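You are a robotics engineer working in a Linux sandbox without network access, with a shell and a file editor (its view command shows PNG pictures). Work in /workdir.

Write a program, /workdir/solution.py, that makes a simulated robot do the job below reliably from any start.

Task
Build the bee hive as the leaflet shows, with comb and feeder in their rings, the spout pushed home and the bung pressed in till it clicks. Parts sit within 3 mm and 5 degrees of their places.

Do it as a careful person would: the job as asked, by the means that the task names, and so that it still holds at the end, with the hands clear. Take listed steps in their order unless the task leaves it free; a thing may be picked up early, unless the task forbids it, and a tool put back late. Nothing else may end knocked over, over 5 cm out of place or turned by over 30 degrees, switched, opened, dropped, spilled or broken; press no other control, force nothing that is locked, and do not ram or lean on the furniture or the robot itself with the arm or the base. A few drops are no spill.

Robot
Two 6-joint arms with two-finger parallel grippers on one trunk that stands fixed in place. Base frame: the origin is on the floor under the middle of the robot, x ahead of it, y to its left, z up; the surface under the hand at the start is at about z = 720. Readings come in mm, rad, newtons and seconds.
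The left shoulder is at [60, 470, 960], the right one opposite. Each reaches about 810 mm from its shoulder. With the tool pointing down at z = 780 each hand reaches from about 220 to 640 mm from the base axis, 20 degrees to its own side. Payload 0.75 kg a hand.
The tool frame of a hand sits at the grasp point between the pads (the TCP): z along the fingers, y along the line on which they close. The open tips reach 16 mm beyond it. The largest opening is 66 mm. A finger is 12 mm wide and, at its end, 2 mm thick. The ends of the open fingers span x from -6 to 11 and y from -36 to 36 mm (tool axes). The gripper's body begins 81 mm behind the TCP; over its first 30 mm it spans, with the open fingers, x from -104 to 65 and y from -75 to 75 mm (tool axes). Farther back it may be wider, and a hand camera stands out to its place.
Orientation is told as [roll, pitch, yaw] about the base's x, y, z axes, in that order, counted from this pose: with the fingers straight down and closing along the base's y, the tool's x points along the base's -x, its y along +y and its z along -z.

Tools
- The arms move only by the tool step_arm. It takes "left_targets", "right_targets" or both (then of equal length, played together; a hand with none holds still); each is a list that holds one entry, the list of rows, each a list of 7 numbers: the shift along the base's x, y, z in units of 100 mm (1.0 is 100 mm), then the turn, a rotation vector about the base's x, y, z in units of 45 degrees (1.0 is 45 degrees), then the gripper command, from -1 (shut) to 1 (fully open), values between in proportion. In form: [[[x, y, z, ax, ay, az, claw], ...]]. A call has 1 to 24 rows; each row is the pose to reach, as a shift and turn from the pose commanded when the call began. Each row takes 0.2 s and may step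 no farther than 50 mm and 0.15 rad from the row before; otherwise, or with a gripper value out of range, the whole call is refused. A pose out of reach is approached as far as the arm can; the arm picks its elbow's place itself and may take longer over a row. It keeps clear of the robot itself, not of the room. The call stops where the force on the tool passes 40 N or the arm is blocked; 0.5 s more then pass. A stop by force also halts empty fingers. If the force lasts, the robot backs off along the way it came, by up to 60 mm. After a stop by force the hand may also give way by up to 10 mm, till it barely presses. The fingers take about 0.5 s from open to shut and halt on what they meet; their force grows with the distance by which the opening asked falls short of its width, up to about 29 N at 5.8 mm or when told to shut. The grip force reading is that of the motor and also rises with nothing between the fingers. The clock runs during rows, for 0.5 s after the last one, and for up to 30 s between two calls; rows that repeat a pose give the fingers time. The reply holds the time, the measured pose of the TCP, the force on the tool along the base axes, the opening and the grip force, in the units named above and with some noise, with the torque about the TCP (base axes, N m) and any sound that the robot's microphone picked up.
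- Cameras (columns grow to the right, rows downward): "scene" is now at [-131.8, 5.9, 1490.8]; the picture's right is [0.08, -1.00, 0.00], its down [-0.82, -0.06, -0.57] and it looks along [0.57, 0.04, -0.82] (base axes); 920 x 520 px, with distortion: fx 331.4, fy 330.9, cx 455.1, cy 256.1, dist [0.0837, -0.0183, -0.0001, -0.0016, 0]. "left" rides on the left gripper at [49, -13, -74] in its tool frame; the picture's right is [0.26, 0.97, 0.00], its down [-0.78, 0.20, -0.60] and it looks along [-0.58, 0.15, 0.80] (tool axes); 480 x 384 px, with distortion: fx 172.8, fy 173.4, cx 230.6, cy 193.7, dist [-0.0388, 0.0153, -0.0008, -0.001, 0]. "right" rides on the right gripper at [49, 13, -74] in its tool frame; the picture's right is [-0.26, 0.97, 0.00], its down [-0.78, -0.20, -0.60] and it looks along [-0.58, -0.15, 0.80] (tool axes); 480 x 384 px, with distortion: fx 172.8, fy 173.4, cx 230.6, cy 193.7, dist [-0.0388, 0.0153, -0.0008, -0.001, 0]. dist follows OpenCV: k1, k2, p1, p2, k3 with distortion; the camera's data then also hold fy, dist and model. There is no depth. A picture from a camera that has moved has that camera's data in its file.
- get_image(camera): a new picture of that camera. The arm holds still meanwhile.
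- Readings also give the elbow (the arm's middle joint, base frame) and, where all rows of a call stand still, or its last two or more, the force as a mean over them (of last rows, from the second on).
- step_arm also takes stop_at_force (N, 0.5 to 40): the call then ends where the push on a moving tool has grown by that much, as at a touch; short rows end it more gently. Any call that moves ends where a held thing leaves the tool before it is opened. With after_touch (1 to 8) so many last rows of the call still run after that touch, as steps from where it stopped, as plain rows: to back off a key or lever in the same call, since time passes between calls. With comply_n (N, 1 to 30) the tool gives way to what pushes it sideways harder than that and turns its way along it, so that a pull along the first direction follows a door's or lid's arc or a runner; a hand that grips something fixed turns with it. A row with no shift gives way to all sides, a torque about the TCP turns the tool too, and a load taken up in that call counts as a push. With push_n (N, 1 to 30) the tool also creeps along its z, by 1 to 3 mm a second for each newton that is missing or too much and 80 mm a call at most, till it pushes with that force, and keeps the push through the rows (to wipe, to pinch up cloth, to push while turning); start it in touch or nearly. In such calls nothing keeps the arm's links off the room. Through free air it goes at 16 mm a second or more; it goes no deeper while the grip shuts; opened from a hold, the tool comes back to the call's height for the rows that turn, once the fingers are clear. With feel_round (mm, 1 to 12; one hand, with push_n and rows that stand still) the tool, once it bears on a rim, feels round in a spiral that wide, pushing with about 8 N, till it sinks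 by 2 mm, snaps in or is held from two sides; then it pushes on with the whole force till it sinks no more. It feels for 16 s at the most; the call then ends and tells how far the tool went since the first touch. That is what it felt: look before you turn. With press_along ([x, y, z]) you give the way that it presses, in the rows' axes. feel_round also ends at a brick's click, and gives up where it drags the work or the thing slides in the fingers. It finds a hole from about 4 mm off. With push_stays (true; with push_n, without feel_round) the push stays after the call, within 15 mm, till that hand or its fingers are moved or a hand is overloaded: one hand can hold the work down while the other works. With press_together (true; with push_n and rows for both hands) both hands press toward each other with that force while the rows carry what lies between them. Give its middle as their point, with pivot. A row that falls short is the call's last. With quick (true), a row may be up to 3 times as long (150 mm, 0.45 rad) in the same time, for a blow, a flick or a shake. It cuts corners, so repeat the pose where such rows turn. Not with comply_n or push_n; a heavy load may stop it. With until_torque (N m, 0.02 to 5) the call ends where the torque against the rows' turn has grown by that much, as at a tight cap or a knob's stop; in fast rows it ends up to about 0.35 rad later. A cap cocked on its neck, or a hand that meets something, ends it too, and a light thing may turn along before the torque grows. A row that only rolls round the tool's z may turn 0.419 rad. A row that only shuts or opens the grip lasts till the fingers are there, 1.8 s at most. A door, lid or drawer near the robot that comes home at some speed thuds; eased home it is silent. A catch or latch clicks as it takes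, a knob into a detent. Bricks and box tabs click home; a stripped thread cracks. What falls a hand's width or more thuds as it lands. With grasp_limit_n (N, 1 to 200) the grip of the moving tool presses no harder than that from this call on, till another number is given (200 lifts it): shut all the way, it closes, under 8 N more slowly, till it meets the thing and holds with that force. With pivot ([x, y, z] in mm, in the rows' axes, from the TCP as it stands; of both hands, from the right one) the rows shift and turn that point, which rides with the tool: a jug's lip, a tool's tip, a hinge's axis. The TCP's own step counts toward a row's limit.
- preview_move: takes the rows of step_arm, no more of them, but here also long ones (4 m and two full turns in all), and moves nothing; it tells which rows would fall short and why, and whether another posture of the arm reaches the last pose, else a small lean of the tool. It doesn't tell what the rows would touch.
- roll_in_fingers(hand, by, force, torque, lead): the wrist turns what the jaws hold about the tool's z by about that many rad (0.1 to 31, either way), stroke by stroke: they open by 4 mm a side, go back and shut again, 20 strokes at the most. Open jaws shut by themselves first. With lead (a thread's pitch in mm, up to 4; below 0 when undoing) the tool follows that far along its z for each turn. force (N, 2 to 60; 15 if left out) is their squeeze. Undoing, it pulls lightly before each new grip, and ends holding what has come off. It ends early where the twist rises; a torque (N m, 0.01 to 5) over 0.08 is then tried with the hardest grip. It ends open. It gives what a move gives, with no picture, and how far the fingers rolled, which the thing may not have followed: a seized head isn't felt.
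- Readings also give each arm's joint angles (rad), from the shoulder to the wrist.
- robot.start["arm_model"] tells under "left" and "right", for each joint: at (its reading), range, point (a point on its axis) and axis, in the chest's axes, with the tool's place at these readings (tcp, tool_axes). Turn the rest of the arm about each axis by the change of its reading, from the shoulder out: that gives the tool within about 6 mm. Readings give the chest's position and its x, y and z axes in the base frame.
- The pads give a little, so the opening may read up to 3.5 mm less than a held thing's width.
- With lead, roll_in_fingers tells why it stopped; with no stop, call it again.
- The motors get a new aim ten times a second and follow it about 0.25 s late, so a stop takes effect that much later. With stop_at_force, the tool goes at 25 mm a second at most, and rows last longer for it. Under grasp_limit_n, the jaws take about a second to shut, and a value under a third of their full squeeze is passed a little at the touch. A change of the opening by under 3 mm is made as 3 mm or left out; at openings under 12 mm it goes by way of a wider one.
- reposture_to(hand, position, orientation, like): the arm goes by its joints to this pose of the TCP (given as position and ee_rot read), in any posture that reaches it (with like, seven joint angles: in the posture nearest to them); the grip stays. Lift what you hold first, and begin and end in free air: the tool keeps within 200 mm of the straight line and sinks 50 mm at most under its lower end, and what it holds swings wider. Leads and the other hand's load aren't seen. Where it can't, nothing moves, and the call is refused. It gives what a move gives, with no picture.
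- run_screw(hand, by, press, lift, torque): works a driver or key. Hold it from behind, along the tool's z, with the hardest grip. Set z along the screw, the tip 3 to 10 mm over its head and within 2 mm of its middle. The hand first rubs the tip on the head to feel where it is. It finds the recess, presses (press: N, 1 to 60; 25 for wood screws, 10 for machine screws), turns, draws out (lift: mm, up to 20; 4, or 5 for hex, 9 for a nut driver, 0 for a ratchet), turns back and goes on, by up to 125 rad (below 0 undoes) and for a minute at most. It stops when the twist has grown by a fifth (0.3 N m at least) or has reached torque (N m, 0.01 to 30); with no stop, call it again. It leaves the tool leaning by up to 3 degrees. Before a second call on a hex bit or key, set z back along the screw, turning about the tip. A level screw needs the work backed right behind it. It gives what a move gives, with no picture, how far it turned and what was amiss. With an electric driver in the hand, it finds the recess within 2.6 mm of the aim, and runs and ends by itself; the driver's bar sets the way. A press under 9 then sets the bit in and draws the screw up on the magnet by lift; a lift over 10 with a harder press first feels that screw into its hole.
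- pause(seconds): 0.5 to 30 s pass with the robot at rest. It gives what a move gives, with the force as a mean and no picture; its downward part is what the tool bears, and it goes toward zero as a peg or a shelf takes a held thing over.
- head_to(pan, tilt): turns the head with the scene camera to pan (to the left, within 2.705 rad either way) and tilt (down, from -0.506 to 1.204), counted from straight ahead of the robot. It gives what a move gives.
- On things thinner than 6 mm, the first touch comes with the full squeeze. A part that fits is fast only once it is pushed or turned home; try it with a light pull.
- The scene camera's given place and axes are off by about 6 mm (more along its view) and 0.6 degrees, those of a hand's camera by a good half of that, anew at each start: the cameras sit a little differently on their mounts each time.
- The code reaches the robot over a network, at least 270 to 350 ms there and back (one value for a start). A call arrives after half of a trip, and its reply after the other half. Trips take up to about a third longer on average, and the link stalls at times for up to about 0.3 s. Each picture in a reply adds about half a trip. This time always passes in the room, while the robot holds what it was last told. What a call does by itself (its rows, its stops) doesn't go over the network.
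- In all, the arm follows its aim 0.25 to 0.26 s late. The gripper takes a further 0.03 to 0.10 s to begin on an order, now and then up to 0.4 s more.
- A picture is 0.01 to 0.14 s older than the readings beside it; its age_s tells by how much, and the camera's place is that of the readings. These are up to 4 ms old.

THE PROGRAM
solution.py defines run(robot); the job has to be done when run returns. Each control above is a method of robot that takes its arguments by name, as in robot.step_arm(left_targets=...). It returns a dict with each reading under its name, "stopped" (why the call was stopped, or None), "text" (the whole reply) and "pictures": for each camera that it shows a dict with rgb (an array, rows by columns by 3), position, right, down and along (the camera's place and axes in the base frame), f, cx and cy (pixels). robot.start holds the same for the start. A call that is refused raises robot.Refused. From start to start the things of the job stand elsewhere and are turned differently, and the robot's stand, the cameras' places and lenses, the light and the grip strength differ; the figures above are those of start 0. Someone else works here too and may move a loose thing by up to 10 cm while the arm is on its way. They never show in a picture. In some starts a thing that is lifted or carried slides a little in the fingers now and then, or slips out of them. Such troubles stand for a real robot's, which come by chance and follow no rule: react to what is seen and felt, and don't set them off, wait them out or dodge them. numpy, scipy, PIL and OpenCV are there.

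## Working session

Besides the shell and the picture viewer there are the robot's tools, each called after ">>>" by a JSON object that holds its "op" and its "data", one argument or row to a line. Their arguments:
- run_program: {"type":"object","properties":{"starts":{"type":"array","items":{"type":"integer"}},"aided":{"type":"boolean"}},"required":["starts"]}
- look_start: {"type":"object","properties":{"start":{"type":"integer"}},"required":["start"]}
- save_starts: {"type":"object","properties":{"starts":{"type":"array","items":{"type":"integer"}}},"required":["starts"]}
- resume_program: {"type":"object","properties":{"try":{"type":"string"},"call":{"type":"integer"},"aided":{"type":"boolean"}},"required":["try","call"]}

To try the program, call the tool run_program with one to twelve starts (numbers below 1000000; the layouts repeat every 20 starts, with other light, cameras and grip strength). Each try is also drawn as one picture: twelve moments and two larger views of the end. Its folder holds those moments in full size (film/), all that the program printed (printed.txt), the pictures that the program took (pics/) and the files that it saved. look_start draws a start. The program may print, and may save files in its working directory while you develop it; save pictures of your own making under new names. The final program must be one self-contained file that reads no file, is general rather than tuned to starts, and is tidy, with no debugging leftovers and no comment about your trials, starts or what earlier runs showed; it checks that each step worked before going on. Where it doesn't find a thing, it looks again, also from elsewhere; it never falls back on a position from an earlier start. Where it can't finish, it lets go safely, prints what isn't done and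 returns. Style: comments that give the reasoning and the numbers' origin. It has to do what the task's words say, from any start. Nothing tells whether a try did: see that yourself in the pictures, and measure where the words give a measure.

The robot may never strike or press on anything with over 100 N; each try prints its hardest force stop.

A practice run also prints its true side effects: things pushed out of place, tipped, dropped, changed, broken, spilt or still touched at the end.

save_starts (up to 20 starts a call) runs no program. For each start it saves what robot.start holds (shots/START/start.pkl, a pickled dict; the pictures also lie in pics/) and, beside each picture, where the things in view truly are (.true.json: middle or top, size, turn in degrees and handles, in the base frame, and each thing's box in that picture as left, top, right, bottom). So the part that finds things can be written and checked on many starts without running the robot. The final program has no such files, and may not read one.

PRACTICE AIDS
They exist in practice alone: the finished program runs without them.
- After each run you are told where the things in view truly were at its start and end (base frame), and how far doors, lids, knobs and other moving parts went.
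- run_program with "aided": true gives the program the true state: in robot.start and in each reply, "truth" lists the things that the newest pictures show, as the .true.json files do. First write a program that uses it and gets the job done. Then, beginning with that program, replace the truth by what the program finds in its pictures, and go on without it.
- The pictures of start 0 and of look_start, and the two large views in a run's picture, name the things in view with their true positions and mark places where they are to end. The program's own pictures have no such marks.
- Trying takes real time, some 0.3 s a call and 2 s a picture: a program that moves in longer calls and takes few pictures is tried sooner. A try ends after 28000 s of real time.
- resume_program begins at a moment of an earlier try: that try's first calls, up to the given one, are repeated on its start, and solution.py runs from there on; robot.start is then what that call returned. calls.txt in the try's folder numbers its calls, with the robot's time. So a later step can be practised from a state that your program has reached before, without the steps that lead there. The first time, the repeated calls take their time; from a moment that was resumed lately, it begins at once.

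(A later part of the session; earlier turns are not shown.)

```bash
cd /workdir/dev; ./n.sh 025_start36 325 470
```

```text
[326]   search scene bung [(0.39, [308.0, -129.0, 724.0], 1), (0.38, [307.0, -127.0, 724.0], 1)]
[326] === step 11 ('bung',) t=743 cpu=74
[326]   to_go bung [-112.4 -189.9 -222.4]
[326] plan bung left G [-0.  1. 33.] z [ 0.09 -0.49 -0.87] goal [421.  69. 936.]
[336] grip left (0, 200) 26.40 32.20
[339] SETBACK no clear way for the left arm
[349]   press 6 [-0.8  1.4  6.8] [-5.2, 2.63, 12.6]
[350]   press 12 [-1.8  2.   3.9] [-4.51, 5.43, 18.17]
[351]   press 0 [ 1.8 -2.3 11. ] [-2.47, 3.09, -0.66]
[351]   to_go bung [-0.2 -2.8 11. ]
[353]   press 6 [-1.   0.8  4.8] [-1.91, 5.71, 10.68]
[354]   press 12 [-1.   0.3  4.3] [-4.23, 2.94, 18.32]
[355]   press 0 [3.5 1.7 7.6] [-3.2, 2.39, -0.31]
[355]   to_go bung [ 3.6 -0.7  7.6]
[356] grip left (39.6,) 39.80 0.00
[358]   track left bung FAIL met 0.21 sc 0.22 sh 0.90 chi -1
[358]   track left bung FAIL met 0.24 sc 0.24 sh 1.00 chi -1
[358]   track left bung FAIL met 0.24 sc 0.28 sh 1.00 chi -1
[359]   to_go bung [0.6 2.4 7.2]
[359] plan lid left G [ 0.  2. 57.] z [ 0.06  0.34 -0.94] goal [422.  68. 932.]
[365]   press 12 [  0.4  -0.4 -12.9] [3.49, -3.92, 13.63]
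[366]   press 15 [  2.4  -2.5 -14.2] [4.02, -4.86, 20.03]
[367]   press 18 [  2.3  -2.6 -15.1] [2.59, -3.39, 24.59]
[368]   press 21 [  2.4  -2.7 -15.8] [3.66, -4.87, 27.31]
[369]   press 24 [  2.   -2.7 -16.3] [5.35, -6.45, 31.8]
[370]   press 27 [  2.7  -2.9 -17.1] [3.23, -5.64, 33.5]
[371] STOPPED stopped in row 14 (left hand): the force on the tool passed its limit at 41 N (the readings are from after the stop); the commanded pose
[371] SETBACK the left arm stopped in row 14 (left hand): the force on the tool passed its limit at 41 N (the readings are from after the stop); the c
[373] grip left (14.0,) 14.10 0.00
[376] === step 11 ('bung',) t=864 cpu=82
[379]   to_go bung [-1.3  4.4  7.8]
[379] plan lid left G [ 0.  2. 58.] z [ 0.06  0.34 -0.94] goal [420.  70. 932.]
[383]   track left first yellow frame FAIL met 0.31 sc 0.00 sh 0.07 chi -1
[386]   press 12 [ -2.8   1.6 -21.8] [0.85, -1.8, 8.28]
[387]   press 15 [  0.6  -1.8 -26.5] [0.43, -1.97, 17.23]
[388]   press 18 [  0.8  -1.9 -26.7] [-0.92, -1.36, 29.4]
[389]   press 21 [  0.8  -1.8 -26.8] [1.15, -3.06, 33.74]
[390]   press 24 [  0.7  -1.8 -26.8] [-1.58, -0.66, 35.19]
[391] STOPPED stopped in row 5 (left hand): the force on the tool passed its limit at 40 N (the readings are from after the stop); the commanded pose 
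[391] SETBACK the left arm stopped in row 5 (left hand): the force on the tool passed its limit at 40 N (the readings are from after the stop); the co
[393] grip left (14.0,) 13.20 0.10
[396] === step 11 ('bung',) t=916 cpu=83
[398]   track right first yellow frame FAIL met 0.31 sc 0.01 sh 0.09 chi -1
[398]   track right bung FAIL met 0.34 sc 0.20 sh 1.00 chi -1
[398]   search right bung [(0.38, [324.0, 79.0, 748.0], 1), (0.33, [447.0, 1.0, 937.0], 1)]
[401]   track right bung FAIL met 0.33 sc 0.15 sh 0.98 chi -1
[401]   search right bung [(0.38, [302.0, -77.0, 724.0], 1), (0.31, [303.0, 51.0, 724.0], 1)]
[403]   track right bung FAIL met 0.20 sc 0.21 sh 1.00 chi -1
[403]   search right bung [(0.31, [302.0, -92.0, 724.0], 1), (0.3, [301.0, -94.0, 724.0], 1)]
[403]   track right bung FAIL met 0.32 sc 0.40 sh 1.00 chi -1
[403]   track right bung FAIL met 0.28 sc 0.41 sh 1.00 chi -1
[403]   track right bung FAIL met 0.33 sc 0.29 sh 0.96 chi -1
[407]   track left bung FAIL met 0.15 sc 0.08 sh 1.00 chi -1
[407]   search left bung [(0.33, [298.0, -52.0, 724.0], 1), (0.32, [298.0, -52.0, 724.0], 1)]
[407]   track left bung FAIL met 0.27 sc 0.46 sh 1.00 chi -1
[407]   track left bung FAIL met 0.28 sc 0.47 sh 1.00 chi -1
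[410]   search scene bung [(0.25, [297.0, 134.0, 724.0], 1), (0.25, [297.0, -456.0, 724.0], 1)]
[412]   track left bung FAIL met 0.23 sc 0.34 sh 1.00 chi -1
[412]   search left bung [(0.27, [305.0, 143.0, 724.0], 1), (0.26, [305.0, 142.0, 724.0], 1)]
[412]   track left bung FAIL met 0.23 sc 0.33 sh 1.00 chi -1
[412]   track left bung FAIL met 0.24 sc 0.35 sh 1.00 chi -1
[412]   track left bung FAIL met 0.40 sc 0.46 sh 0.83 chi -1
[416]   track right bung FAIL met 0.29 sc 0.33 sh 1.00 chi -1
[416]   search right bung [(0.29, [376.0, 259.0, 724.0], 1), (0.28, [377.0, 260.0, 724.0], 1)]
[416]   track right bung FAIL met 0.49 sc 0.27 sh 0.39 chi -1
[416]   track right bung FAIL met 0.46 sc 0.28 sh 0.38 chi -1
[418]   track right bung FAIL met 0.38 sc 0.02 sh 0.23 chi -1
[418]   search right bung [(0.3, [337.0, 29.0, 857.0], 1), (0.3, [340.0, 25.0, 857.0], 1)]
[421]   track right bung FAIL met 0.27 sc 0.07 sh 1.00 chi -1
[421]   search right bung [(0.34, [306.0, -24.0, 724.0], 1), (0.31, [304.0, 104.0, 748.0], 1)]
[421]   track right bung FAIL met 0.39 sc 0.45 sh 0.48 chi -1
[421]   track right bung FAIL met 0.40 sc 0.47 sh 0.84 chi -1
[424]   track right bung FAIL met 0.30 sc 0.28 sh 1.00 chi -1
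[424]   search right bung [(0.25, [298.0, 119.0, 724.0], 1), (0.25, [299.0, 121.0, 724.0], 1)]
[424]   track right bung FAIL met 0.28 sc 0.25 sh 1.00 chi -1
[424]   track right bung FAIL met 0.26 sc 0.35 sh 1.00 chi -1
[427]   search left bung [(0.25, [404.0, 499.0, 724.0], 1), (0.24, [460.0, 173.0, 724.0], 1)]
[429]   track left bung FAIL met 0.36 sc 0.42 sh 0.56 chi -1
[429]   search left bung [(0.24, [454.0, 491.0, 724.0], 1), (0.23, [454.0, 495.0, 724.0], 1)]
[429]   track left bung FAIL met 0.22 sc 0.25 sh 0.62 chi -1
[429]   track left bung FAIL met 0.21 sc 0.22 sh 1.00 chi -1
[432]   search left bung [(0.32, [643.0, -24.0, 724.0], 1), (0.24, [368.0, 182.0, 724.0], 1)]
[436]   to_go bung [ 206.6  -80.  -211.9]
[436] SETBACK no way to grasp the bung
[436] SETBACK no way to grasp the bung
[439] === step 11 ('bung',) t=1057 cpu=107
[441]   track right bung FAIL met 0.34 sc 0.37 sh 1.00 chi -1
[441]   search right bung [(0.24, [619.0, -17.0, 724.0], 1), (0.24, [620.0, -18.0, 724.0], 1)]
[441]   track right bung FAIL met 0.42 sc 0.46 sh 1.00 chi 41 r [1.7 2.5 6. ] [  9.2 -22.4   7.1]
[441]   track right bung FAIL met 0.40 sc 0.48 sh 1.00 chi -1
[444]   track left bung FAIL met 0.18 sc 0.15 sh 1.00 chi -1
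[444]   search left bung [(0.2, [614.0, 6.0, 724.0], 1), (0.2, [614.0, 6.0, 724.0], 1)]
[444]   track left bung FAIL met 0.22 sc 0.30 sh 1.00 chi -1
[446]   search scene bung [(0.25, [297.0, -456.0, 724.0], 1), (0.25, [297.0, 132.0, 724.0], 1)]
[448]   track right bung FAIL met 0.21 sc 0.22 sh 0.94 chi -1
[448]   search right bung [(0.23, [412.0, -418.0, 724.0], 1), (0.23, [412.0, -417.0, 724.0], 1)]
[448]   track right bung FAIL met 0.23 sc 0.27 sh 1.00 chi -1
[448]   track right bung FAIL met 0.25 sc 0.26 sh 1.00 chi -1
[451]   search left bung [(0.25, [460.0, 172.0, 724.0], 1), (0.25, [402.0, 499.0, 724.0], 1)]
[453]   track left bung FAIL met 0.34 sc 0.42 sh 1.00 chi -1
[453]   search left bung [(0.28, [466.0, 171.0, 724.0], 1), (0.27, [466.0, 171.0, 724.0], 1)]
[453]   track left bung FAIL met 0.28 sc 0.42 sh 1.00 chi -1
[453]   track left bung FAIL met 0.32 sc 0.43 sh 1.00 chi -1
[456]   search left bung [(0.3, [642.0, -24.0, 724.0], 1), (0.29, [642.0, -25.0, 724.0], 1)]
[459]   to_go bung [ 202.8  -83.  -213.3]
[459] SETBACK no way to grasp the bung
[459] SETBACK no way to grasp the bung
[461] === step 11 ('bung',) t=1119 cpu=116
[464]   to_go bung [ 205.6  -81.9 -215.7]
[464] SETBACK no way to grasp the bung
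[464] SETBACK no way to grasp the bung
[467] === step 11 ('bung',) t=1136 cpu=117
[469]   to_go bung [ 205.8  -80.8 -215.9]
[469] SETBACK no way to grasp the bung
[469] SETBACK no way to grasp the bung
```

```bash
cd /workdir/dev; python3 t2.py 025_start36 330 400 left bung; python3 rp.py 025_start36 341:bung 342:bung 344:bung 346:bung 347:bung 357:bung 358:bung 359:bung; ./n.sh 025_start36 336 360 all
```

```text
330 step  floor [418.4  66.2] y-136 t0 | bung [215.8  61.6 734. ] y81 t0 | [314.1, -114.1, 777.2] 48.0 [-2.7, 5.2, 2.1] 
331 step  floor [418.4  66.2] y-136 t0 | bung [215.8  61.6 734. ] y81 t0 | [311.5, -114.7, 776.7] 48.0 [-0.9, 1.7, 0.7] 
332 step  floor [418.4  66.2] y-136 t0 | bung [215.8  61.6 734. ] y81 t0 | [311.7, -115.2, 776.9] 48.0 [0.5, 0.0, 0.2] 
333 step  floor [418.4  66.2] y-136 t0 | bung [215.8  61.6 734. ] y81 t0 | [314.9, -123.0, 756.7] 48.0 [-2.0, 5.1, 2.0] 
334 step  floor [418.4  66.2] y-136 t0 | bung [215.8  61.6 734. ] y81 t0 | [314.9, -124.7, 757.0] 48.0 [-2.3, 3.9, 2.2] 
335 step  floor [418.4  66.2] y-136 t0 | bung [215.8  61.6 734. ] y81 t0 | [314.1, -125.5, 757.3] 48.0 [-1.7, 2.8, 1.2] 
336 step  floor [418.4  66.2] y-136 t0 | bung [215.8  63.  734. ] y81 t0 | [314.2, -126.5, 757.1] 26.4 [0.0, 2.3, 2.4] 
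337 step  floor [418.4  66.2] y-136 t0 | bung [215.8  63.  757. ] y81 t1 | [314.2, -126.7, 780.1] 26.4 [2.6, -4.8, -1.7] 
338 step  floor [418.4  66.2] y-136 t0 | bung [215.8  63.  758. ] y81 t1 | [313.7, -126.6, 781.0] 26.4 [2.5, -4.9, -2.9] 
340 step  floor [418.4  66.2] y-136 t0 | bung [215.8  63.  759. ] y80 t1 | [313.5, -126.4, 782.0] 26.4 [2.1, -4.0, -2.3] 
341 step  floor [418.4  66.2] y-136 t0 | bung [ -5.2  -0.2 985. ] y121 t1 | [424.5, 75.9, 1002.6] 26.4 [1.4, -0.1, 1.6] 
342 step  floor [418.4  66.2] y-136 t0 | bung [ -5.2  -0.2 983. ] y121 t1 | [424.5, 76.3, 1000.3] 26.4 [-1.0, 1.0, 1.0] 
344 get_ r floor [418.4  66.2] y-136 t0 | bung [ -5.9  -1.  983. ] y121 t1
345 get_ l floor [418.4  66.2] y-136 t0 | bung [ -5.9  -1.  982. ] y121 t1
346 step  floor [418.4  66.2] y-136 t0 | bung [  0.4   1.3 964. ] y121 t1 | [422.3, 71.6, 981.8] 26.4 [-0.1, 0.1, 1.2] 
348 step  floor [418.4  66.2] y-136 t0 | bung [ -0.3   4.8 961. ] y121 t2 | [424.8, 69.7, 978.1] 26.4 [-1.9, 1.4, 9.1] 
349 step  floor [418.4  66.2] y-136 t0 | bung [ -1.7   0.5 958. ] y115 t24 | [422.5, 73.5, 973.6] 26.0 [-6.3, 3.0, 13.2] 
350 step  floor [418.4  66.2] y-136 t0 | bung [ -1.7  -0.9 956. ] y115 t34 | [421.5, 74.0, 970.8] 26.0 [-5.5, 6.3, 19.4] 
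351 step  floor [418.4  66.2] y-136 t0 | bung [ -1.1   5.5 963. ] y115 t35 | [425.2, 69.8, 977.9] 26.0 [-2.5, 2.6, -0.7] 
352 step  floor [418.4  66.2] y-136 t0 | bung [ -2.4   1.2 958. ] y115 t35 | [423.8, 74.3, 972.6] 26.0 [0.2, -1.0, -0.2] 
353 step  floor [418.4  66.2] y-136 t0 | bung [ -1.    1.2 957. ] y115 t35 | [422.5, 73.0, 971.6] 26.0 [-2.3, 5.5, 10.5] 
354 step  floor [418.4  66.2] y-136 t0 | bung [ -0.3   0.6 957. ] y115 t37 | [422.4, 72.5, 971.1] 26.0 [-4.0, 2.3, 18.6] 
355 step  floor [418.4  66.2] y-136 t0 | bung [ -4.6   3.3 960. ] y116 t37 | [426.8, 73.8, 974.4] 26.0 [-3.6, 2.4, -1.0] 
356 step  floor [418.4  66.2] y-136 t0 | bung [ -2.4   1.2 958. ] y124 t66 | [427.7, 74.0, 974.9] 39.8 [-1.7, 0.7, -0.4] 
357 step  floor [418.4  66.2] y-136 t0 | bung [ -2.4   1.2 958. ] y124 t66 | [426.9, 74.1, 1009.4] 39.8 [-0.9, 0.0, -1.7] 
360 step  floor [418.4  66.2] y-136 t0 | bung [ -2.4   1.2 958. ] y124 t66 | [427.4, 73.6, 1012.1] 39.8 [0.0, -0.5, -0.4] 
361 step  floor [418.4  66.2] y-136 t0 | bung [ -2.4   1.2 958. ] y124 t66 | [412.3, 84.4, 1043.8] 0.0 [-3.5, 3.3, -1.7] 
363 step  floor [418.4  66.2] y-136 t0 | bung [ -2.4   1.2 958. ] y124 t66 | [422.5, 69.1, 999.7] 0.0 [-0.3, -0.1, -0.1] 
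364 step  floor [418.4  66.2] y-136 t0 | bung [ -1.7   0.5 958. ] y125 t66 | [424.6, 67.0, 994.3] 0.0 [-0.3, 0.0, 3.5] 
365 step  floor [418.4  66.2] y-136 t0 | bung [ -2.1 -14.3 960. ] y114 t53 | [423.6, 67.7, 979.7] 0.0 [3.5, -3.5, 12.6] 
366 step  floor [418.4  66.2] y-136 t0 | bung [ -1.5 -12.2 959. ] y113 t51 | [425.7, 65.7, 978.4] 0.0 [4.4, -5.1, 20.5] 
367 step  floor [418.4  66.2] y-136 t0 | bung [ -2.2 -12.9 959. ] y112 t49 | [425.5, 65.6, 977.5] 0.0 [1.8, -2.7, 23.9] 
368 step  floor [418.4  67.2] y-136 t0 | bung [ -1.5 -12.2 959. ] y111 t47 | [425.6, 65.5, 976.7] 0.0 [4.0, -4.9, 26.5] 
369 step  floor [417.4  67.2] y-136 t0 | bung [ -2.2 -11.5 959. ] y111 t46 | [425.2, 65.5, 976.1] 0.0 [6.0, -6.9, 32.6] 
370 step  floor [417.4  67.2] y-136 t0 | bung [ -2.2 -11.5 959. ] y110 t44 | [425.8, 65.3, 975.3] 0.0 [4.1, -5.2, 33.2] 
371 step  floor [417.4  67.2] y-136 t0 | bung [ -4.3 -10.8 959. ] y107 t46 | [427.7, 66.1, 976.0] 0.0 [0.2, -0.2, 1.4] 
372 paus  floor [417.4  67.2] y-136 t0 | bung [ -4.3 -10.8 959. ] y107 t47 | [427.5, 66.1, 976.1] 0.0 [0.4, 1.2, 1.1] 
373 step  floor [417.4  67.2] y-136 t0 | bung [ -3.6  -8.7 958. ] y85 t45 | [427.5, 66.0, 976.2] 14.1 [-0.5, 0.7, -0.2] 
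374 step  floor [417.4  67.2] y-136 t0 | bung [ -2.9  -9.4 958. ] y82 t46 | [425.6, 66.8, 1012.3] 14.1 [1.5, -0.7, -1.2] 
375 step  floor [417.4  67.2] y-136 t0 | bung [ -2.9  -9.4 958. ] y82 t46 | [275.8, 461.4, 1080.9] 14.1 [2.9, -0.5, 1.5] 
377 step  floor [417.4  67.2] y-136 t0 | bung [ -2.9  -9.4 958. ] y82 t46 | [274.9, 461.6, 1080.5] 14.1 [2.5, -0.6, 1.1] 
378 step  floor [417.4  67.2] y-136 t0 | bung [ -2.9  -9.4 958. ] y82 t46 | [274.8, 461.6, 1080.5] 14.1 [2.1, 0.1, 1.2] 
380 step  floor [417.4  67.2] y-136 t0 | bung [ -2.9  -9.4 958. ] y82 t46 | [274.4, 461.8, 1080.2] 14.1 [1.7, -0.4, -0.4] 
381 step  floor [417.4  67.2] y-136 t0 | bung [ -2.9  -9.4 958. ] y82 t46 | [274.4, 461.8, 1080.3] 14.1 [1.9, 0.3, 0.7] 
382 step  floor [417.4  67.2] y-136 t0 | bung [ -2.9  -9.4 958. ] y82 t46 | [404.1, 82.8, 1041.8] 0.0 [-1.6, 2.2, -0.8] 
384 step  floor [417.4  67.2] y-136 t0 | bung [ -2.9  -9.4 958. ] y82 t46 | [417.9, 74.9, 1000.4] 0.0 [0.3, -1.4, 1.6] 
385 step  floor [417.4  67.2] y-136 t0 | bung [ -9.1 -20.1 961. ] y151 t90 | [419.5, 71.3, 989.3] 0.0 [-0.3, 0.5, 0.8] 
386 step  floor [417.4  67.2] y-136 t0 | bung [-11.1 -25.1 961. ] y80 t58 | [416.9, 72.8, 971.3] 0.0 [1.2, -1.2, 8.4] 
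387 step  floor [417.4  67.2] y-136 t0 | bung [-16.1 -21.6 960. ] y107 t64 | [420.5, 69.6, 966.5] 0.0 [0.3, -2.5, 15.6] 
388 step  floor [417.4  67.2] y-136 t0 | bung [-16.1 -21.6 960. ] y107 t64 | [420.7, 69.5, 966.3] 0.0 [-1.2, -0.8, 28.0] 
389 step  floor [417.4  67.2] y-136 t0 | bung [-16.1 -21.6 960. ] y107 t64 | [420.7, 69.6, 966.2] 0.0 [1.5, -3.1, 34.0] 
390 step  floor [417.4  68.2] y-136 t0 | bung [-15.5 -20.9 960. ] y108 t64 | [420.6, 69.6, 966.2] 0.0 [-1.4, -0.2, 33.5] 
391 step  floor [417.4  68.2] y-136 t0 | bung [-16.1 -21.6 960. ] y108 t64 | [419.5, 69.5, 966.4] 0.0 [-1.2, 1.7, -0.1] 
392 paus  floor [417.4  68.2] y-136 t0 | bung [-16.1 -21.6 960. ] y108 t64 | [419.6, 69.4, 966.5] 0.0 [-1.3, 1.9, -0.8] 
393 step  floor [417.4  68.2] y-136 t0 | bung [-15.5 -20.9 960. ] y108 t64 | [419.8, 69.4, 966.7] 13.2 [-1.1, 0.2, 0.5] 
394 step  floor [417.4  68.2] y-136 t0 | bung [-16.1 -21.6 960. ] y108 t63 | [419.8, 70.1, 1002.8] 14.1 [1.7, -1.3, -1.9] 
395 step  floor [417.4  68.2] y-136 t0 | bung [-16.1 -21.6 960. ] y108 t63 | [277.2, 462.5, 1082.9] 14.1 [2.7, 0.1, 0.9] 
397 step  floor [417.4  68.2] y-136 t0 | bung [-16.1 -21.6 960. ] y108 t63 | [276.7, 462.6, 1082.4] 14.1 [1.8, -0.2, 1.0] 
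399 step  floor [417.4  68.2] y-136 t0 | bung [-16.1 -21.6 960. ] y108 t63 | [276.2, 462.7, 1082.0] 14.1 [1.8, 0.4, 0.2] 
400 step  floor [417.4  68.2] y-136 t0 | bung [-16.1 -21.6 960. ] y108 t63 | [276.1, 462.7, 1082.0] 14.1 [1.2, 0.3, 0.4] 
[336] grip left (0, 200) 26.40 32.20
[339]   track right lid ok met 0.54 sc 0.58 sh 1.00 chi 23 r [ 0.3 -0.2 -0.5] [-0.7  1.6  0.8]
[339]   track right second yellow frame ok met 0.52 sc 0.30 sh 0.31 chi 5 r [-0.5 -0.1  0.7] [ 0.5 -0.4 -0.1]
[339]   track right first yellow frame ok met 0.47 sc 0.21 sh 0.22 chi 7 r [-0.9 -0.5 -2. ] [-1.4  1.4  0.3]
[339] SETBACK no clear way for the left arm
[343]   track right lid ok met 0.53 sc 0.52 sh 0.90 chi 11 r [-0.5 -0.3 -0.5] [-0.5  1.2  0. ]
[343]   track right second yellow frame ok met 0.50 sc 0.27 sh 0.30 chi 6 r [-0.6 -0.2  1.2] [ 0.5 -0.1 -0.1]
[343]   track right first yellow frame ok met 0.47 sc 0.19 sh 0.20 chi 5 r [-0.9 -0.1 -1.9] [-1.   1.2 -0. ]
[344]   track right lid ok met 0.54 sc 0.55 sh 0.92 chi 9 r [-0.5 -0.4 -0.5] [-0.4  1.  -0.1]
[344]   track right second yellow frame ok met 0.45 sc 0.27 sh 0.30 chi 5 r [-0.4 -0.2  0.7] [ 0.5 -0.3 -0.1]
[344]   track right first yellow frame ok met 0.50 sc 0.18 sh 0.20 chi 4 r [-1.1 -0.1 -1.8] [-0.8  1.1 -0.1]
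[344]   track right bung ok met 0.51 sc 0.46 sh 0.60 chi 5 r [-1.   3.   3.3] [ 2.7 -0.2  0.7]
[345]   track left lid ok met 0.49 sc 0.31 sh 0.48 chi 19 r [-1.2 -1.3  0.7] [-1.2  0.4  0.2]
[345]   track left bung ok met 0.39 sc 0.27 sh 0.69 chi 1 r [-0.5 -0.5 -0.6] [ 0.4  0.3 -0.1]
[347]   track right lid ok met 0.54 sc 0.55 sh 0.82 chi 6 r [-0.2 -0.5 -0.5] [-0.3  0.8 -0.1]
[347]   track right second yellow frame ok met 0.47 sc 0.26 sh 0.30 chi 5 r [0.2 0.3 1.1] [ 0.3 -0.5 -0.1]
[347]   track right first yellow frame ok met 0.47 sc 0.18 sh 0.20 chi 5 r [-1.1 -0.4 -1.7] [-1.1  1.1  0. ]
[347]   track right bung ok met 0.49 sc 0.45 sh 0.62 chi 1 r [ 1.4  1.  -0.9] [-0.1 -1.4  0.5]
[349]   press 6 [-0.8  1.4  6.8] [-5.2, 2.63, 12.6]
[350]   press 12 [-1.8  2.   3.9] [-4.51, 5.43, 18.17]
[351]   press 0 [ 1.8 -2.3 11. ] [-2.47, 3.09, -0.66]
[351]   to_go bung [-0.2 -2.8 11. ]
[353]   press 6 [-1.   0.8  4.8] [-1.91, 5.71, 10.68]
[354]   press 12 [-1.   0.3  4.3] [-4.23, 2.94, 18.32]
[355]   press 0 [3.5 1.7 7.6] [-3.2, 2.39, -0.31]
[355]   to_go bung [ 3.6 -0.7  7.6]
[356] grip left (39.6,) 39.80 0.00
[358]   track left lid ok met 0.40 sc 0.37 sh 0.51 chi 1 r [-0.8  1.1  0.3] [ 0.  -0.4 -0.3]
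[358]   track left bung FAIL met 0.21 sc 0.22 sh 0.90 chi -1
[358]   track left bung FAIL met 0.24 sc 0.24 sh 1.00 chi -1
[358]   track left bung FAIL met 0.24 sc 0.28 sh 1.00 chi -1
[359]   track right lid ok met 0.52 sc 0.50 sh 0.92 chi 6 r [ 0.4  0.  -0.3] [-0.3  0.7  0. ]
[359]   track right second yellow frame ok met 0.52 sc 0.26 sh 0.29 chi 3 r [0.2 0.3 1.2] [ 0.3 -0.1  0.4]
[359]   track right first yellow frame ok met 0.49 sc 0.19 sh 0.21 chi 4 r [-0.5  0.3 -2. ] [-0.7  1.   0.7]
[359]   track right bung ok met 0.36 sc 0.31 sh 0.74 chi 11 r [ 0.3  7.4 -4. ] [-4.2 -6.   0.4]
[359]   to_go bung [0.6 2.4 7.2]
[359] plan lid left G [ 0.  2. 57.] z [ 0.06  0.34 -0.94] goal [422.  68. 932.]Traceback (most recent call last):
  File "/workdir/dev/rp.py", line 5, in <module>
    n,_,nm=a.partition(':'); p=R.pic(int(n))
                               ~~~~~^^^^^^^^
  File "/workdir/dev/lib.py", line 44, in pic
    e,f=s.pics[n]; p=Picture(e['kw']['camera'],dict(e['pic'],rgb=cv2.imread(f)[:,:,::-1])); p.prepare(); return p
        ~~~~~~^^^
KeyError: 341
```

```bash
cd /workdir; grep -l feel_round dev/*.py runs/*/calls.txt 2>/dev/null | head; ls runs | head -60; sed -n 30,70p dev/lib.py
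```

```text
002_start1
003_start0
004_start0
005_start3
005_start7
006_start3
006_start8
007_start7
008_start7
009_start7
010_start7
011_start7
012_start7
013_start12
013_start3
013_start7
014_start7
015_start7
016_start3
016_start7
017_start3
017_start7
018_start3
019_start7
020_start7
021_start7
022_start21
022_start33
022_start45
022_start56
023_start21
024_start22
024_start23
024_start24
024_start25
024_start26
024_start27
024_start28
024_start29
024_start30
024_start31
024_start32
024_start34
025_start23
025_start24
025_start27
025_start28
025_start32
025_start34
025_start35
025_start36
025_start37
025_start38
025_start39
025_start40
    w=World()
    for side in SIDES:
        T=read_pose(st,side); w.read(side,inverse(side,T)); w.opening[side]=st[side+'_opening']
        w.put(side+' camera',side,inv(T)@Picture(side,st['pictures'][side]).told,spread(3,.35))
    return w
class Run:
    def __init__(s,run):
        s.dir=sorted(glob.glob(f'/workdir/runs/{run}*'))[0]; s.log=pickle.load(open(s.dir+'/log.pkl','rb'))
        calls=[e for e in s.log if e['kind']=='call' and 'pic' in e]
        files=[f for f in sorted(glob.glob(s.dir+'/pics/*.png'),key=lambda f:int(os.path.basename(f).split('_')[0])) if not os.path.basename(f).startswith('000_')]
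        files=files[len(files)-len(calls):]
        s.pics={e['n']:(e,f) for e,f in zip(calls,files)}
        s.tracks=[e for e in s.log if e['kind']=='track']
    def pic(s,n):
        e,f=s.pics[n]; p=Picture(e['kw']['camera'],dict(e['pic'],rgb=cv2.imread(f)[:,:,::-1])); p.prepare(); return p
    def world(s,e):
        w=World(); w.__dict__=pickle.loads(e['world']); return w
def crop(im,uv,s,size=400):
    c=(uv.min(0)+uv.max(0))/2*s; h=max((uv.max(0)-uv.min(0)).max()*s*.6,70)
    M=np.array([[size/2/h,0,size/2-c[0]*size/2/h],[0,size/2/h,size/2-c[1]*size/2/h]])
    return cv2.warpAffine(im,M,(size,size),flags=cv2.INTER_AREA)
```

```bash
cd /workdir/dev; ./n.sh 025_start34 150 210; python3 t2.py 025_start34 160 206 left spout | cut -c1-150
```

```text
[152]   miss blue frame [-1.   1.3  0.6] 0.64
[154]   search scene spout [(0.37, [472.0, 261.0, 735.0], 0), (0.36, [472.0, 261.0, 735.0], 0)]
[154] === step 5 ('spout',) t=360 cpu=48
[154]   to_go spout [-28.6 137.4 131. ]
[154] plan spout left G [17.  0. 27.] z [-1.  0. -0.] goal [468. 259. 739.]
[154] plan spout left G [17.  0. 27.] z [-1.  0. -0.] goal [468. 259. 739.]
[154] plan spout left G [17.  0. 27.] z [-1.  0. -0.] goal [468. 259. 739.]
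[159] grip left (0, 10) 20.70 8.20
[162] grip left (34,) 33.70 0.00
[163] plan spout left G [ 9.  0. 35.] z [-0.98  0.   -0.17] goal [448. 260. 739.]
[163] plan spout left G [ 9.  0. 35.] z [-0.98  0.   -0.17] goal [448. 260. 739.]
[163] plan spout left G [ 9.  0. 35.] z [-0.98  0.   -0.17] goal [431.  72. 768.]
[168] grip left (0, 200) 20.70 32.70
[174]   track right spout FAIL met 0.33 sc 0.08 sh 0.73 chi -1
[174]   track right spout FAIL met 0.33 sc 0.08 sh 0.73 chi -1
[174]   track right spout FAIL met 0.34 sc 0.09 sh 0.74 chi -1
[181]   to_go spout [-0.9  1.4 26.1]
[187]   to_go spout [-1.4  2.6 26.7]
[193]   to_go spout [-0.8  2.6 25.9]
[199]   to_go spout [-0.1  3.9 24.4]
[205]   to_go spout [-0.7  1.7 25.3]
[205] SETBACK the spout does not find the entrance
[206]   to_go spout [-0.5  1.8 25.4]
[209] Traceback (most recent call last):
160 step  floor [460.6  33.7] y-145 t0 | spout [-109.3 -197.3  739. ] y54 t90 | [430.7, 255.5, 755.8] 20.7 [4.0, -1.4, -0.2] 
161 step  floor [460.6  33.7] y-145 t0 | spout [-106.  -199.6  739. ] y54 t90 | [426.6, 256.2, 756.2] 20.7 [4.9, -2.0, 0.1] 
162 step  floor [460.6  33.7] y-145 t0 | spout [-106.  -199.6  739. ] y54 t90 | [424.4, 256.3, 755.9] 33.7 [1.1, 0.5, -1.0] 
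163 step  floor [460.6  33.7] y-145 t0 | spout [-106.  -199.6  739. ] y54 t90 | [424.2, 255.3, 790.5] 33.7 [1.6, -0.9, -0.9] 
164 step  floor [460.6  33.7] y-145 t0 | spout [-106.  -199.6  739. ] y54 t90 | [404.7, 256.2, 801.8] 41.6 [3.4, -0.6, -1.3] 
166 step  floor [460.6  33.7] y-145 t0 | spout [-106.  -199.6  739. ] y54 t90 | [413.2, 255.1, 770.5] 41.6 [-3.0, 1.4, 1.6] 
167 step  floor [460.6  33.7] y-145 t0 | spout [-106.  -199.6  739. ] y54 t90 | [417.3, 254.6, 747.6] 41.6 [-1.5, 1.8, 1.5] 
168 step  floor [460.6  33.7] y-145 t0 | spout [-106.  -199.6  739. ] y55 t90 | [418.5, 254.5, 747.9] 20.7 [-2.3, 1.7, 2.0] 
169 step  floor [460.6  33.7] y-145 t0 | spout [-106.6 -200.4  763. ] y54 t89 | [417.8, 255.9, 772.2] 20.5 [2.2, -1.7, -2.6] 
170 step  floor [460.6  33.7] y-145 t0 | spout [-106.4 -201.8  764. ] y54 t89 | [417.7, 256.6, 772.6] 20.5 [1.8, -1.9, -2.2] 
171 step  floor [460.6  33.7] y-145 t0 | spout [-106.4 -201.8  764. ] y54 t89 | [417.6, 256.7, 772.7] 20.5 [1.2, -1.6, -2.1] 
173 step  floor [460.6  33.7] y-145 t0 | spout [   1.6 -101.6  770. ] y1 t90 | [390.8, 124.2, 777.3] 20.5 [-2.8, 2.6, 1.1] 
176 step  floor [460.6  33.7] y-145 t0 | spout [  0.6 -87.4 771. ] y1 t90 | [400.6, 112.5, 779.2] 20.5 [-2.3, 2.7, 0.9] 
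177 get_ l floor [460.6  33.7] y-145 t0 | spout [  1.1 -86.6 771. ] y1 t90
178 step  floor [462.6  31.7] y-145 t0 | spout [ -0.2 -83.2 770. ] y1 t90 | [404.8, 107.9, 778.2] 20.5 [-4.5, 6.0, 0.9] 
179 step  floor [465.6  26.7] y-145 t0 | spout [  0.4 -82.4 767. ] y1 t91 | [408.5, 101.5, 775.1] 20.5 [-1.0, 4.1, 1.9] 
180 step  floor [465.6  26.7] y-145 t0 | spout [  0.2 -93.2 766. ] y1 t90 | [402.8, 111.2, 774.4] 20.5 [3.6, -4.1, -1.8] 
182 step  floor [465.6  26.7] y-145 t0 | spout [  1.1 -86.6 771. ] y1 t90 | [405.4, 105.6, 778.5] 20.5 [-3.5, 3.3, 0.9] 
184 step  floor [467.6  24.7] y-145 t0 | spout [  0.6 -83.8 770. ] y0 t90 | [409.2, 101.5, 777.9] 20.5 [-5.2, 5.9, 2.2] 
185 step  floor [468.6  21.7] y-145 t0 | spout [  1.8 -82.2 767. ] y0 t91 | [410.6, 96.5, 774.1] 20.5 [-2.3, 5.2, 3.7] 
186 step  floor [468.6  20.7] y-145 t0 | spout [ -2.1 -92.9 766. ] y1 t91 | [407.0, 105.9, 774.0] 20.5 [2.7, -3.6, -1.2] 
188 step  floor [468.6  20.7] y-145 t0 | spout [  1.1 -86.6 771. ] y1 t91 | [408.2, 99.8, 778.2] 20.5 [-3.4, 3.9, 1.0] 
190 step  floor [471.6  18.7] y-145 t0 | spout [  1.5 -84.4 770. ] y1 t90 | [412.6, 95.1, 777.4] 20.5 [-5.3, 6.1, 1.6] 
191 step  floor [472.8  14.9] y-144 t0 | spout [  0.6 -82.2 768. ] y0 t91 | [414.7, 89.4, 774.9] 20.5 [-3.1, 4.5, 1.4] 
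192 step  floor [472.8  14.9] y-144 t0 | spout [ -1.2 -93.2 767. ] y0 t91 | [409.6, 99.1, 774.5] 20.5 [3.8, -3.2, -1.3] 
194 step  floor [472.8  14.9] y-144 t0 | spout [  1.7 -89.2 771. ] y0 t91 | [409.4, 93.9, 778.3] 20.5 [-2.9, 3.6, -0.1] 
196 step  floor [473.8  12.9] y-144 t0 | spout [  0.3 -84.4 770. ] y0 t90 | [414.5, 88.6, 777.4] 20.5 [-4.7, 5.8, 2.0] 
197 step  floor [475.   9.] y-143 t0 | spout [  0.8 -82.  767. ] y0 t91 | [415.7, 82.4, 774.9] 20.5 [-2.6, 4.7, 1.4] 
198 step  floor [475.   9.] y-143 t0 | spout [ -3.6 -91.2 767. ] y0 t91 | [413.0, 92.1, 774.9] 20.5 [2.7, -3.8, -1.8] 
200 step  floor [475.   9.] y-143 t0 | spout [  0.8 -87.  771. ] y0 t91 | [411.9, 86.3, 778.4] 20.5 [-3.8, 4.1, 0.9] 
202 step  floor [477.   7.] y-143 t0 | spout [  1.  -83.4 771. ] y0 t90 | [416.5, 81.6, 778.1] 20.5 [-5.6, 6.4, 2.2] 
203 step  floor [478.   4.] y-143 t0 | spout [  1.4 -81.2 767. ] y1 t91 | [418.7, 76.3, 774.7] 20.5 [-4.4, 6.4, 3.2] 
204 step  floor [478.   4.] y-143 t0 | spout [  0.8 -92.  767. ] y1 t91 | [412.4, 85.6, 774.5] 20.5 [2.6, -4.6, -1.9] 
206 paus  floor [478.   4.] y-143 t0 | spout [  0.8 -92.  767. ] y1 t91 | [412.4, 85.8, 774.7] 20.5 [3.2, -3.6, -2.3] 
```

```bash
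cd /workdir/dev; ./n.sh 025_start40 95 170; python3 t2.py 025_start40 100 164 left blue | cut -c1-150
```

```text
[95]   miss comb [-0.1  1.7  0.5] 0.53
[96] grip left (60,) 59.80 0.10
[99]   miss comb [-0.6  0.8  0.3] 1.90
[102]   search scene bung [(0.41, [336.0, -189.0, 724.0], 1), (0.4, [336.0, -189.0, 724.0], 1)]
[102] === step 4 ('blue frame',) t=242 cpu=32
[102]   miss blue frame [-352.4 -290.5  -19.4] 110.42
[102] plan blue frame left G [54. -3. 50.] z [-0. -0. -1.] goal [433. 510. 727.]
[102] plan blue frame left G [54. -3. 50.] z [-0. -0. -1.] goal [433. 510. 727.]
[102] plan blue frame left G [ -4. -54.  49.] z [ 0.17 -0.   -0.98] goal [404.  54. 746.]
[108]   settle left False [-0.   0.1 -1.3]
[111] grip left (0, 200) 17.70 33.10
[121]   to_go blue frame [-0.8  1.4 11. ]
[122]   to_go blue frame [ 1.   1.6 10. ]
[123]   to_go blue frame [-2.5  6.8 10.9]
[124]   miss blue frame [-2.8  6.5 11.6] 1.69
[124]   to_go blue frame [-2.8  6.5 11.6]
[130]   to_go blue frame [-0.3  2.2 11.4]
[131]   to_go blue frame [ 1.6  2.9 10.8]
[132]   to_go blue frame [-1.4  1.9 10.1]
[133]   miss blue frame [-1.8  1.9 10.9] 1.17
[133]   to_go blue frame [-1.8  1.9 10.9]
[139]   to_go blue frame [ 0.2  2.3 11.4]
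[140]   to_go blue frame [ 1.5  2.3 10.7]
[141]   to_go blue frame [-0.9  2.7 10.1]
[142]   miss blue frame [-1.1  2.8 11.1] 1.04
[142]   to_go blue frame [-1.1  2.8 11.1]
[148]   to_go blue frame [ 1.4  4.8 12.4]
[149]   to_go blue frame [ 1.2  4.3 11.2]
[150]   to_go blue frame [-0.8  2.4  9.8]
[151]   track right floor FAIL met 0.30 sc 0.05 sh 0.38 chi -1
[151]   miss blue frame [-1.   2.5 10.6] 1.19
[151]   to_go blue frame [-1.   2.5 10.6]
[157]   to_go blue frame [ 0.4  2.2 12. ]
[158]   to_go blue frame [-0.6  2.9 11.1]
[159]   to_go blue frame [ 2.4  2.1 10.1]
[160]   miss blue frame [ 2.1  2.3 11.3] 1.40
[160]   to_go blue frame [ 2.1  2.3 11.3]
[163] SETBACK the blue frame does not go into its place
[166] Traceback (most recent call last):
100 step  floor [402.   56.8] y-133 t0 | blue [-351.5 -294.9  762. ] y-110 t4 | [275.0, 473.1, 1080.7] 60.1 [2.5, 0.4, 1.5] 
101 step  floor [402.   56.8] y-133 t0 | blue [-351.5 -294.9  762. ] y-110 t4 | [274.5, 473.2, 1080.4] 60.1 [1.4, 0.3, 1.1] 
103 step  floor [402.   56.8] y-133 t0 | blue [-351.5 -294.9  762. ] y-110 t4 | [481.8, 532.7, 828.2] 38.1 [-3.4, -1.3, 0.3] 
105 step  floor [402.   56.8] y-133 t0 | blue [-351.5 -294.9  762. ] y-110 t4 | [479.4, 534.9, 798.0] 38.1 [0.4, -0.3, 1.0] 
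106 step  floor [402.   56.8] y-133 t0 | blue [-351.5 -294.9  762. ] y-110 t4 | [476.9, 535.0, 797.3] 38.1 [-1.3, -0.3, 1.0] 
107 step  floor [402.   56.8] y-133 t0 | blue [-351.5 -294.9  762. ] y-110 t4 | [477.2, 534.8, 797.2] 38.1 [-1.4, -0.7, 1.2] 
108 step  floor [402.   56.8] y-133 t0 | blue [-351.5 -294.9  762. ] y-110 t4 | [477.6, 534.7, 796.9] 38.1 [0.1, -0.2, 0.6] 
109 step  floor [402.   56.8] y-133 t0 | blue [-351.5 -294.9  762. ] y-110 t4 | [477.3, 537.2, 774.6] 38.1 [0.0, 0.5, 1.0] 
110 step  floor [402.   56.8] y-133 t0 | blue [-351.5 -294.9  762. ] y-110 t4 | [476.4, 537.0, 774.3] 38.1 [1.3, -0.6, 0.9] 
111 step  floor [402.   56.8] y-133 t0 | blue [-352.9 -294.9  762. ] y-110 t4 | [476.2, 537.0, 774.2] 17.7 [0.3, -0.2, 2.1] 
112 step  floor [402.   56.8] y-133 t0 | blue [-352.9 -293.5  788. ] y-110 t5 | [477.3, 536.4, 800.3] 17.7 [0.8, 0.4, -4.8] 
113 step  floor [402.   56.8] y-133 t0 | blue [-354.3 -293.4  789. ] y-110 t5 | [478.4, 537.1, 801.8] 17.7 [0.1, 0.2, -4.3] 
115 step  floor [402.   56.8] y-133 t0 | blue [-160.4 -150.9  999. ] y-26 t8 | [384.4, 330.3, 1008.8] 17.7 [-3.3, 1.0, -4.0] 
116 step  floor [402.   56.8] y-133 t0 | blue [  1.3   1.2 828. ] y0 t0 | [366.8, 98.3, 841.2] 17.7 [-2.2, 3.1, -1.6] 
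118 get_ l floor [402.   56.8] y-133 t0 | blue [  0.6   2.  828. ] y0 t0
119 step  floor [402.   56.8] y-133 t0 | blue [ -0.9   0.6 797. ] y0 t1 | [367.6, 99.8, 809.3] 17.7 [-0.5, -0.6, -1.0] 
121 step  floor [402.   56.8] y-133 t0 | blue [ -0.8   2.  793. ] y0 t1 | [368.4, 98.9, 804.4] 17.7 [-0.1, 1.9, 5.3] 
122 step  floor [402.   56.8] y-133 t0 | blue [  1.3   2.6 793. ] y0 t2 | [367.2, 97.5, 803.2] 17.7 [-0.9, 2.2, 5.3] 
123 step  floor [402.   56.8] y-133 t0 | blue [ -2.    7.7 793. ] y0 t2 | [372.7, 96.6, 803.5] 17.7 [-0.2, 1.7, 0.4] 
125 step  floor [402.   56.8] y-133 t0 | blue [ -2.    9.1 810. ] y0 t2 | [374.0, 95.8, 820.1] 17.7 [2.2, -0.3, -4.6] 
127 get_ r floor [402.   56.8] y-133 t0 | blue [ -2.    9.1 811. ] y0 t2
128 step  floor [402.   56.8] y-133 t0 | blue [ -0.8   2.  797. ] y0 t1 | [368.5, 99.3, 808.4] 17.7 [0.0, -0.2, -0.4] 
129 get_ r floor [402.   56.8] y-133 t0 | blue [ -0.8   2.  796. ] y0 t1
130 step  floor [402.   56.8] y-133 t0 | blue [ -0.    4.1 793. ] y0 t1 | [369.1, 97.4, 804.3] 17.7 [-3.1, 5.8, 2.8] 
131 step  floor [402.   56.8] y-133 t0 | blue [  1.4   4.1 793. ] y0 t2 | [368.4, 95.9, 803.5] 17.7 [0.6, 0.6, 4.2] 
132 step  floor [402.   56.8] y-133 t0 | blue [ -0.8   3.4 793. ] y0 t2 | [369.8, 98.5, 803.0] 17.7 [-1.4, 1.9, 5.5] 
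134 step  floor [402.   56.8] y-133 t0 | blue [ -0.7   4.8 809. ] y0 t1 | [370.5, 97.8, 820.0] 17.7 [-0.5, -1.0, -4.2] 
137 step  floor [402.   56.8] y-133 t0 | blue [  0.6   3.4 797. ] y0 t0 | [368.7, 97.1, 809.4] 17.7 [-3.5, 4.1, -0.9] 
139 step  floor [402.   56.8] y-133 t0 | blue [  1.4   4.1 793. ] y0 t1 | [369.1, 96.8, 804.0] 17.7 [-0.5, 2.7, 6.9] 
140 step  floor [402.   56.8] y-133 t0 | blue [  2.1   4.7 793. ] y0 t1 | [368.3, 95.9, 803.3] 17.7 [-1.0, 0.9, 8.1] 
141 step  floor [402.   56.8] y-133 t0 | blue [ -0.    4.1 793. ] y0 t2 | [370.2, 97.3, 802.7] 17.7 [-2.1, 0.7, 7.4] 
143 step  floor [402.   56.8] y-133 t0 | blue [  0.    5.5 808. ] y0 t1 | [370.7, 96.8, 818.5] 17.7 [-1.0, -0.4, -4.5] 
145 get_ r floor [402.   56.8] y-133 t0 | blue [  0.    5.5 810. ] y0 t1
146 step  floor [402.   56.8] y-133 t0 | blue [  0.5  -0.9 792. ] y0 t1 | [365.6, 100.5, 804.8] 17.7 [-2.2, 2.6, -1.7] 
148 step  floor [404.   54.8] y-133 t0 | blue [  2.1   3.3 793. ] y0 t1 | [370.0, 94.7, 803.7] 17.7 [-2.6, 2.4, 2.2] 
149 step  floor [404.   54.8] y-133 t0 | blue [  1.3   2.6 793. ] y0 t2 | [369.8, 95.1, 802.5] 17.7 [-0.8, 1.7, 4.6] 
150 step  floor [404.   53.8] y-133 t0 | blue [ -0.9   0.6 792. ] y0 t2 | [370.0, 97.7, 801.5] 17.7 [-1.6, 1.7, 8.9] 
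152 step  floor [404.   53.8] y-133 t0 | blue [ -0.8   2.  808. ] y0 t1 | [371.4, 96.6, 818.7] 17.7 [0.1, -0.8, -4.3] 
153 get_ l floor [404.   53.8] y-133 t0 | blue [ -0.8   2.  809. ] y0 t1
154 get_ r floor [404.   53.8] y-133 t0 | blue [ -1.5   2.7 809. ] y0 t1
155 step  floor [404.   53.8] y-133 t0 | blue [  0.6   2.  797. ] y0 t0 | [370.2, 95.3, 807.8] 17.7 [-3.3, 3.6, -1.3] 
157 step  floor [404.   53.8] y-133 t0 | blue [  0.6   3.4 793. ] y1 t0 | [370.6, 94.1, 803.3] 17.7 [-0.8, 0.8, 6.5] 
158 step  floor [404.   53.8] y-133 t0 | blue [ -0.    4.1 793. ] y0 t2 | [371.9, 94.6, 802.2] 17.7 [-1.8, 2.7, 3.8] 
159 step  floor [404.1  54. ] y-132 t0 | blue [  3.1   4.  793. ] y-1 t2 | [369.6, 93.2, 801.3] 17.7 [-0.9, 2.1, 4.1] 
161 step  floor [404.1  54. ] y-132 t0 | blue [  2.4   4.7 808. ] y-1 t1 | [370.9, 92.5, 817.4] 17.7 [-0.4, 0.0, -5.6] 
164 paus  floor [404.1  54. ] y-132 t0 | blue [  2.5   6.1 809. ] y-1 t1 | [371.8, 91.9, 818.5] 17.7 [2.2, -2.0, -4.1] 
```

```bash
cd /workdir/dev; cat > k9.py <<'EOF'
from lib import *
import re
for d in sorted(glob.glob('/workdir/runs/02[245]_*')):
    R=Run(os.path.basename(d)); notes=open(d+'/notes.txt').read()
    rows=[]
    calls=[e for e in R.log if e['kind']=='call']
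    for i,e in enumerate(calls):
        if e['f']=='step_arm' and any(len(v[0])>=21 for k,v in e['kw'].items() if 'targets' in k):
            def rel(e):
                tr={t['name']:t for t in e['rep'].get('truth',[])}
                if 'entrance spout' not in tr or 'blue brood frame' not in tr: return None
                f=tr['blue brood frame']; F=shift(*f['centre'][:2],0)@turn(Z,f['yaw']); return apply(inv(F),np.array(tr['entrance spout']['centre']))+(0,84.5,-768.4),np.array(f['centre'][:2])
            r=rel(e)
            if r is not None and abs(r[0][1])<9 and abs(r[0][0])<9 and abs(r[0][2])<9 and 'left_opening' in e['rep'] and 19<min(e['rep']['left_opening'],e['rep']['right_opening'])<23:
                p,n=rel(calls[i-1]),rel(calls[i+1])
                rows.append('%d %s -> %s (hive %.0f) -> %s (hive %.0f)'%(e['n'],p[0].round(1),r[0].round(1),norm(r[1]-p[1]),n[0].round(1),norm(n[1]-r[1])))
    for r in rows: print(os.path.basename(d),r)
EOF
python3 k9.py
```

```text
024_start22 124 [-0.3  0.7  0.6] -> [ 0.1  2.7 -1.4] (hive 5) -> [ 0.1  2.7 -1.4] (hive 9)
024_start24 155 [-0.3  0.7  2.6] -> [ 0.1  2.7 -1.4] (hive 4) -> [ 0.1  2.7 -0.4] (hive 9)
024_start25 144 [ 0.3  1.5 -0.4] -> [-0.9  3.7 -1.4] (hive 3) -> [-0.9  3.4 -1.4] (hive 8)
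024_start26 175 [-1.   0.7  0.6] -> [-0.7  3.2 -1.4] (hive 4) -> [ 0.7  3.2 -0.4] (hive 8)
024_start27 156 [0.5 0.4 1.6] -> [ 0.7  2.7 -0.4] (hive 4) -> [-0.7  2.7 -0.4] (hive 9)
024_start29 159 [1.6 1.9 0.6] -> [-0.6  2.7 -2.4] (hive 5) -> [-0.6  2.5 -1.4] (hive 7)
024_start30 153 [ 0.9  1.8 -0.4] -> [ 0.6  3.5 -1.4] (hive 4) -> [-0.7  3.2 -1.4] (hive 9)
024_start31 161 [-0.7 -0.6  2.6] -> [-1.3  2.4 -1.4] (hive 3) -> [ 0.1  2.4 -1.4] (hive 8)
025_start23 144 [0.4 0.3 2.6] -> [-0.   3.3 -0.4] (hive 4) -> [-1.8 -5.5 -1.4] (hive 1)
025_start23 150 [-0.3 -0.3  2.6] -> [ 0.8  2.7 -1.4] (hive 3) -> [-2.4 -6.3 -1.4] (hive 1)
025_start23 156 [-0.3 -0.3  1.6] -> [-0.   3.4 -1.4] (hive 3) -> [-0.6  2.7 -0.4] (hive 9)
025_start24 156 [ 0.1  2.7 -0.4] -> [-0.7  3.2 -1.4] (hive 7) -> [ 0.6  3.5 -1.4] (hive 10)
025_start27 167 [1.1 0.9 0.6] -> [-0.5  2.1 -1.4] (hive 5) -> [ 3.  -6.7 -0.4] (hive 1)
025_start27 173 [0.5 0.1 2.6] -> [ 0.1  2.7 -1.4] (hive 4) -> [ 0.9  2.1 -0.4] (hive 10)
025_start28 146 [-0.2  0.2  2.6] -> [ 0.3  1.3 -1.4] (hive 4) -> [-3.  -8.6 -0.4] (hive 0)
025_start28 152 [-0.8 -0.4  1.6] -> [-0.5  1.8 -1.4] (hive 4) -> [-3.  -8.6 -0.4] (hive 0)
025_start28 158 [ 0.6 -0.1  2.6] -> [ 0.1  2.7 -1.4] (hive 3) -> [ 0.1  2.7 -0.4] (hive 10)
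025_start32 164 [-0.8  0.1  1.6] -> [ 0.8  2.4 -0.4] (hive 4) -> [ 0.8  2.4 -0.4] (hive 8)
025_start34 179 [-0.3  0.4  1.6] -> [-0.5  1.8 -1.4] (hive 5) -> [-0.2 -8.2 -2.4] (hive 1)
025_start34 185 [-0.3  0.4  1.6] -> [ 1.7  1.5 -1.4] (hive 4) -> [-1.6 -8.4 -2.4] (hive 0)
025_start34 191 [ 0.6 -0.1  1.6] -> [-0.5  2.1 -0.4] (hive 4) -> [-1.8 -8.1 -1.4] (hive 1)
025_start34 197 [-0.1 -0.7  1.6] -> [ 0.2  1.7 -1.4] (hive 4) -> [-3.6 -6.7 -1.4] (hive 1)
025_start34 203 [0.4 0.3 2.6] -> [ 0.8  2.5 -1.4] (hive 3) -> [-0.  -6.9 -1.4] (hive 1)
025_start35 173 [1.2 0.9 0.6] -> [-0.2  3.1 -1.4] (hive 4) -> [-0.2  3.1 -1.4] (hive 7)
025_start36 130 [0.9 0.2 2.6] -> [ 0.8  1.6 -1.4] (hive 4) -> [-1.4 -7.  -0.4] (hive 1)
025_start36 136 [-0.5  0.2  2.6] -> [-0.7  3.1 -0.4] (hive 4) -> [-1.6 -6.9 -1.4] (hive 2)
025_start36 142 [ 1.6 -0.4  3.6] -> [ 0.   2.4 -0.4] (hive 4) -> [-3.9 -6.2 -0.4] (hive 1)
025_start36 148 [0.8 0.3 3.6] -> [-0.7  1.7 -0.4] (hive 4) -> [-1.9 -6.8 -1.4] (hive 1)
025_start36 154 [-0.7  0.3  2.6] -> [ 0.7  4.6 -1.4] (hive 1) -> [ 0.7  4.6 -0.4] (hive 7)
025_start37 151 [0.2 1.7 0.6] -> [ 0.   2.9 -1.4] (hive 5) -> [ 0.   2.9 -1.4] (hive 8)
025_start39 165 [-1.6 -0.7  1.6] -> [-0.6  2.5 -0.4] (hive 2) -> [-3.2 -5.7 -1.4] (hive 1)
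025_start39 171 [-1.7 -0.5  1.6] -> [-0.6  2.5 -1.4] (hive 4) -> [-1.8 -5.5 -2.4] (hive 1)
025_start39 177 [0.3 0.5 0.6] -> [-0.8  3.9 -1.4] (hive 3) -> [-0.   3.3 -0.4] (hive 7)
```

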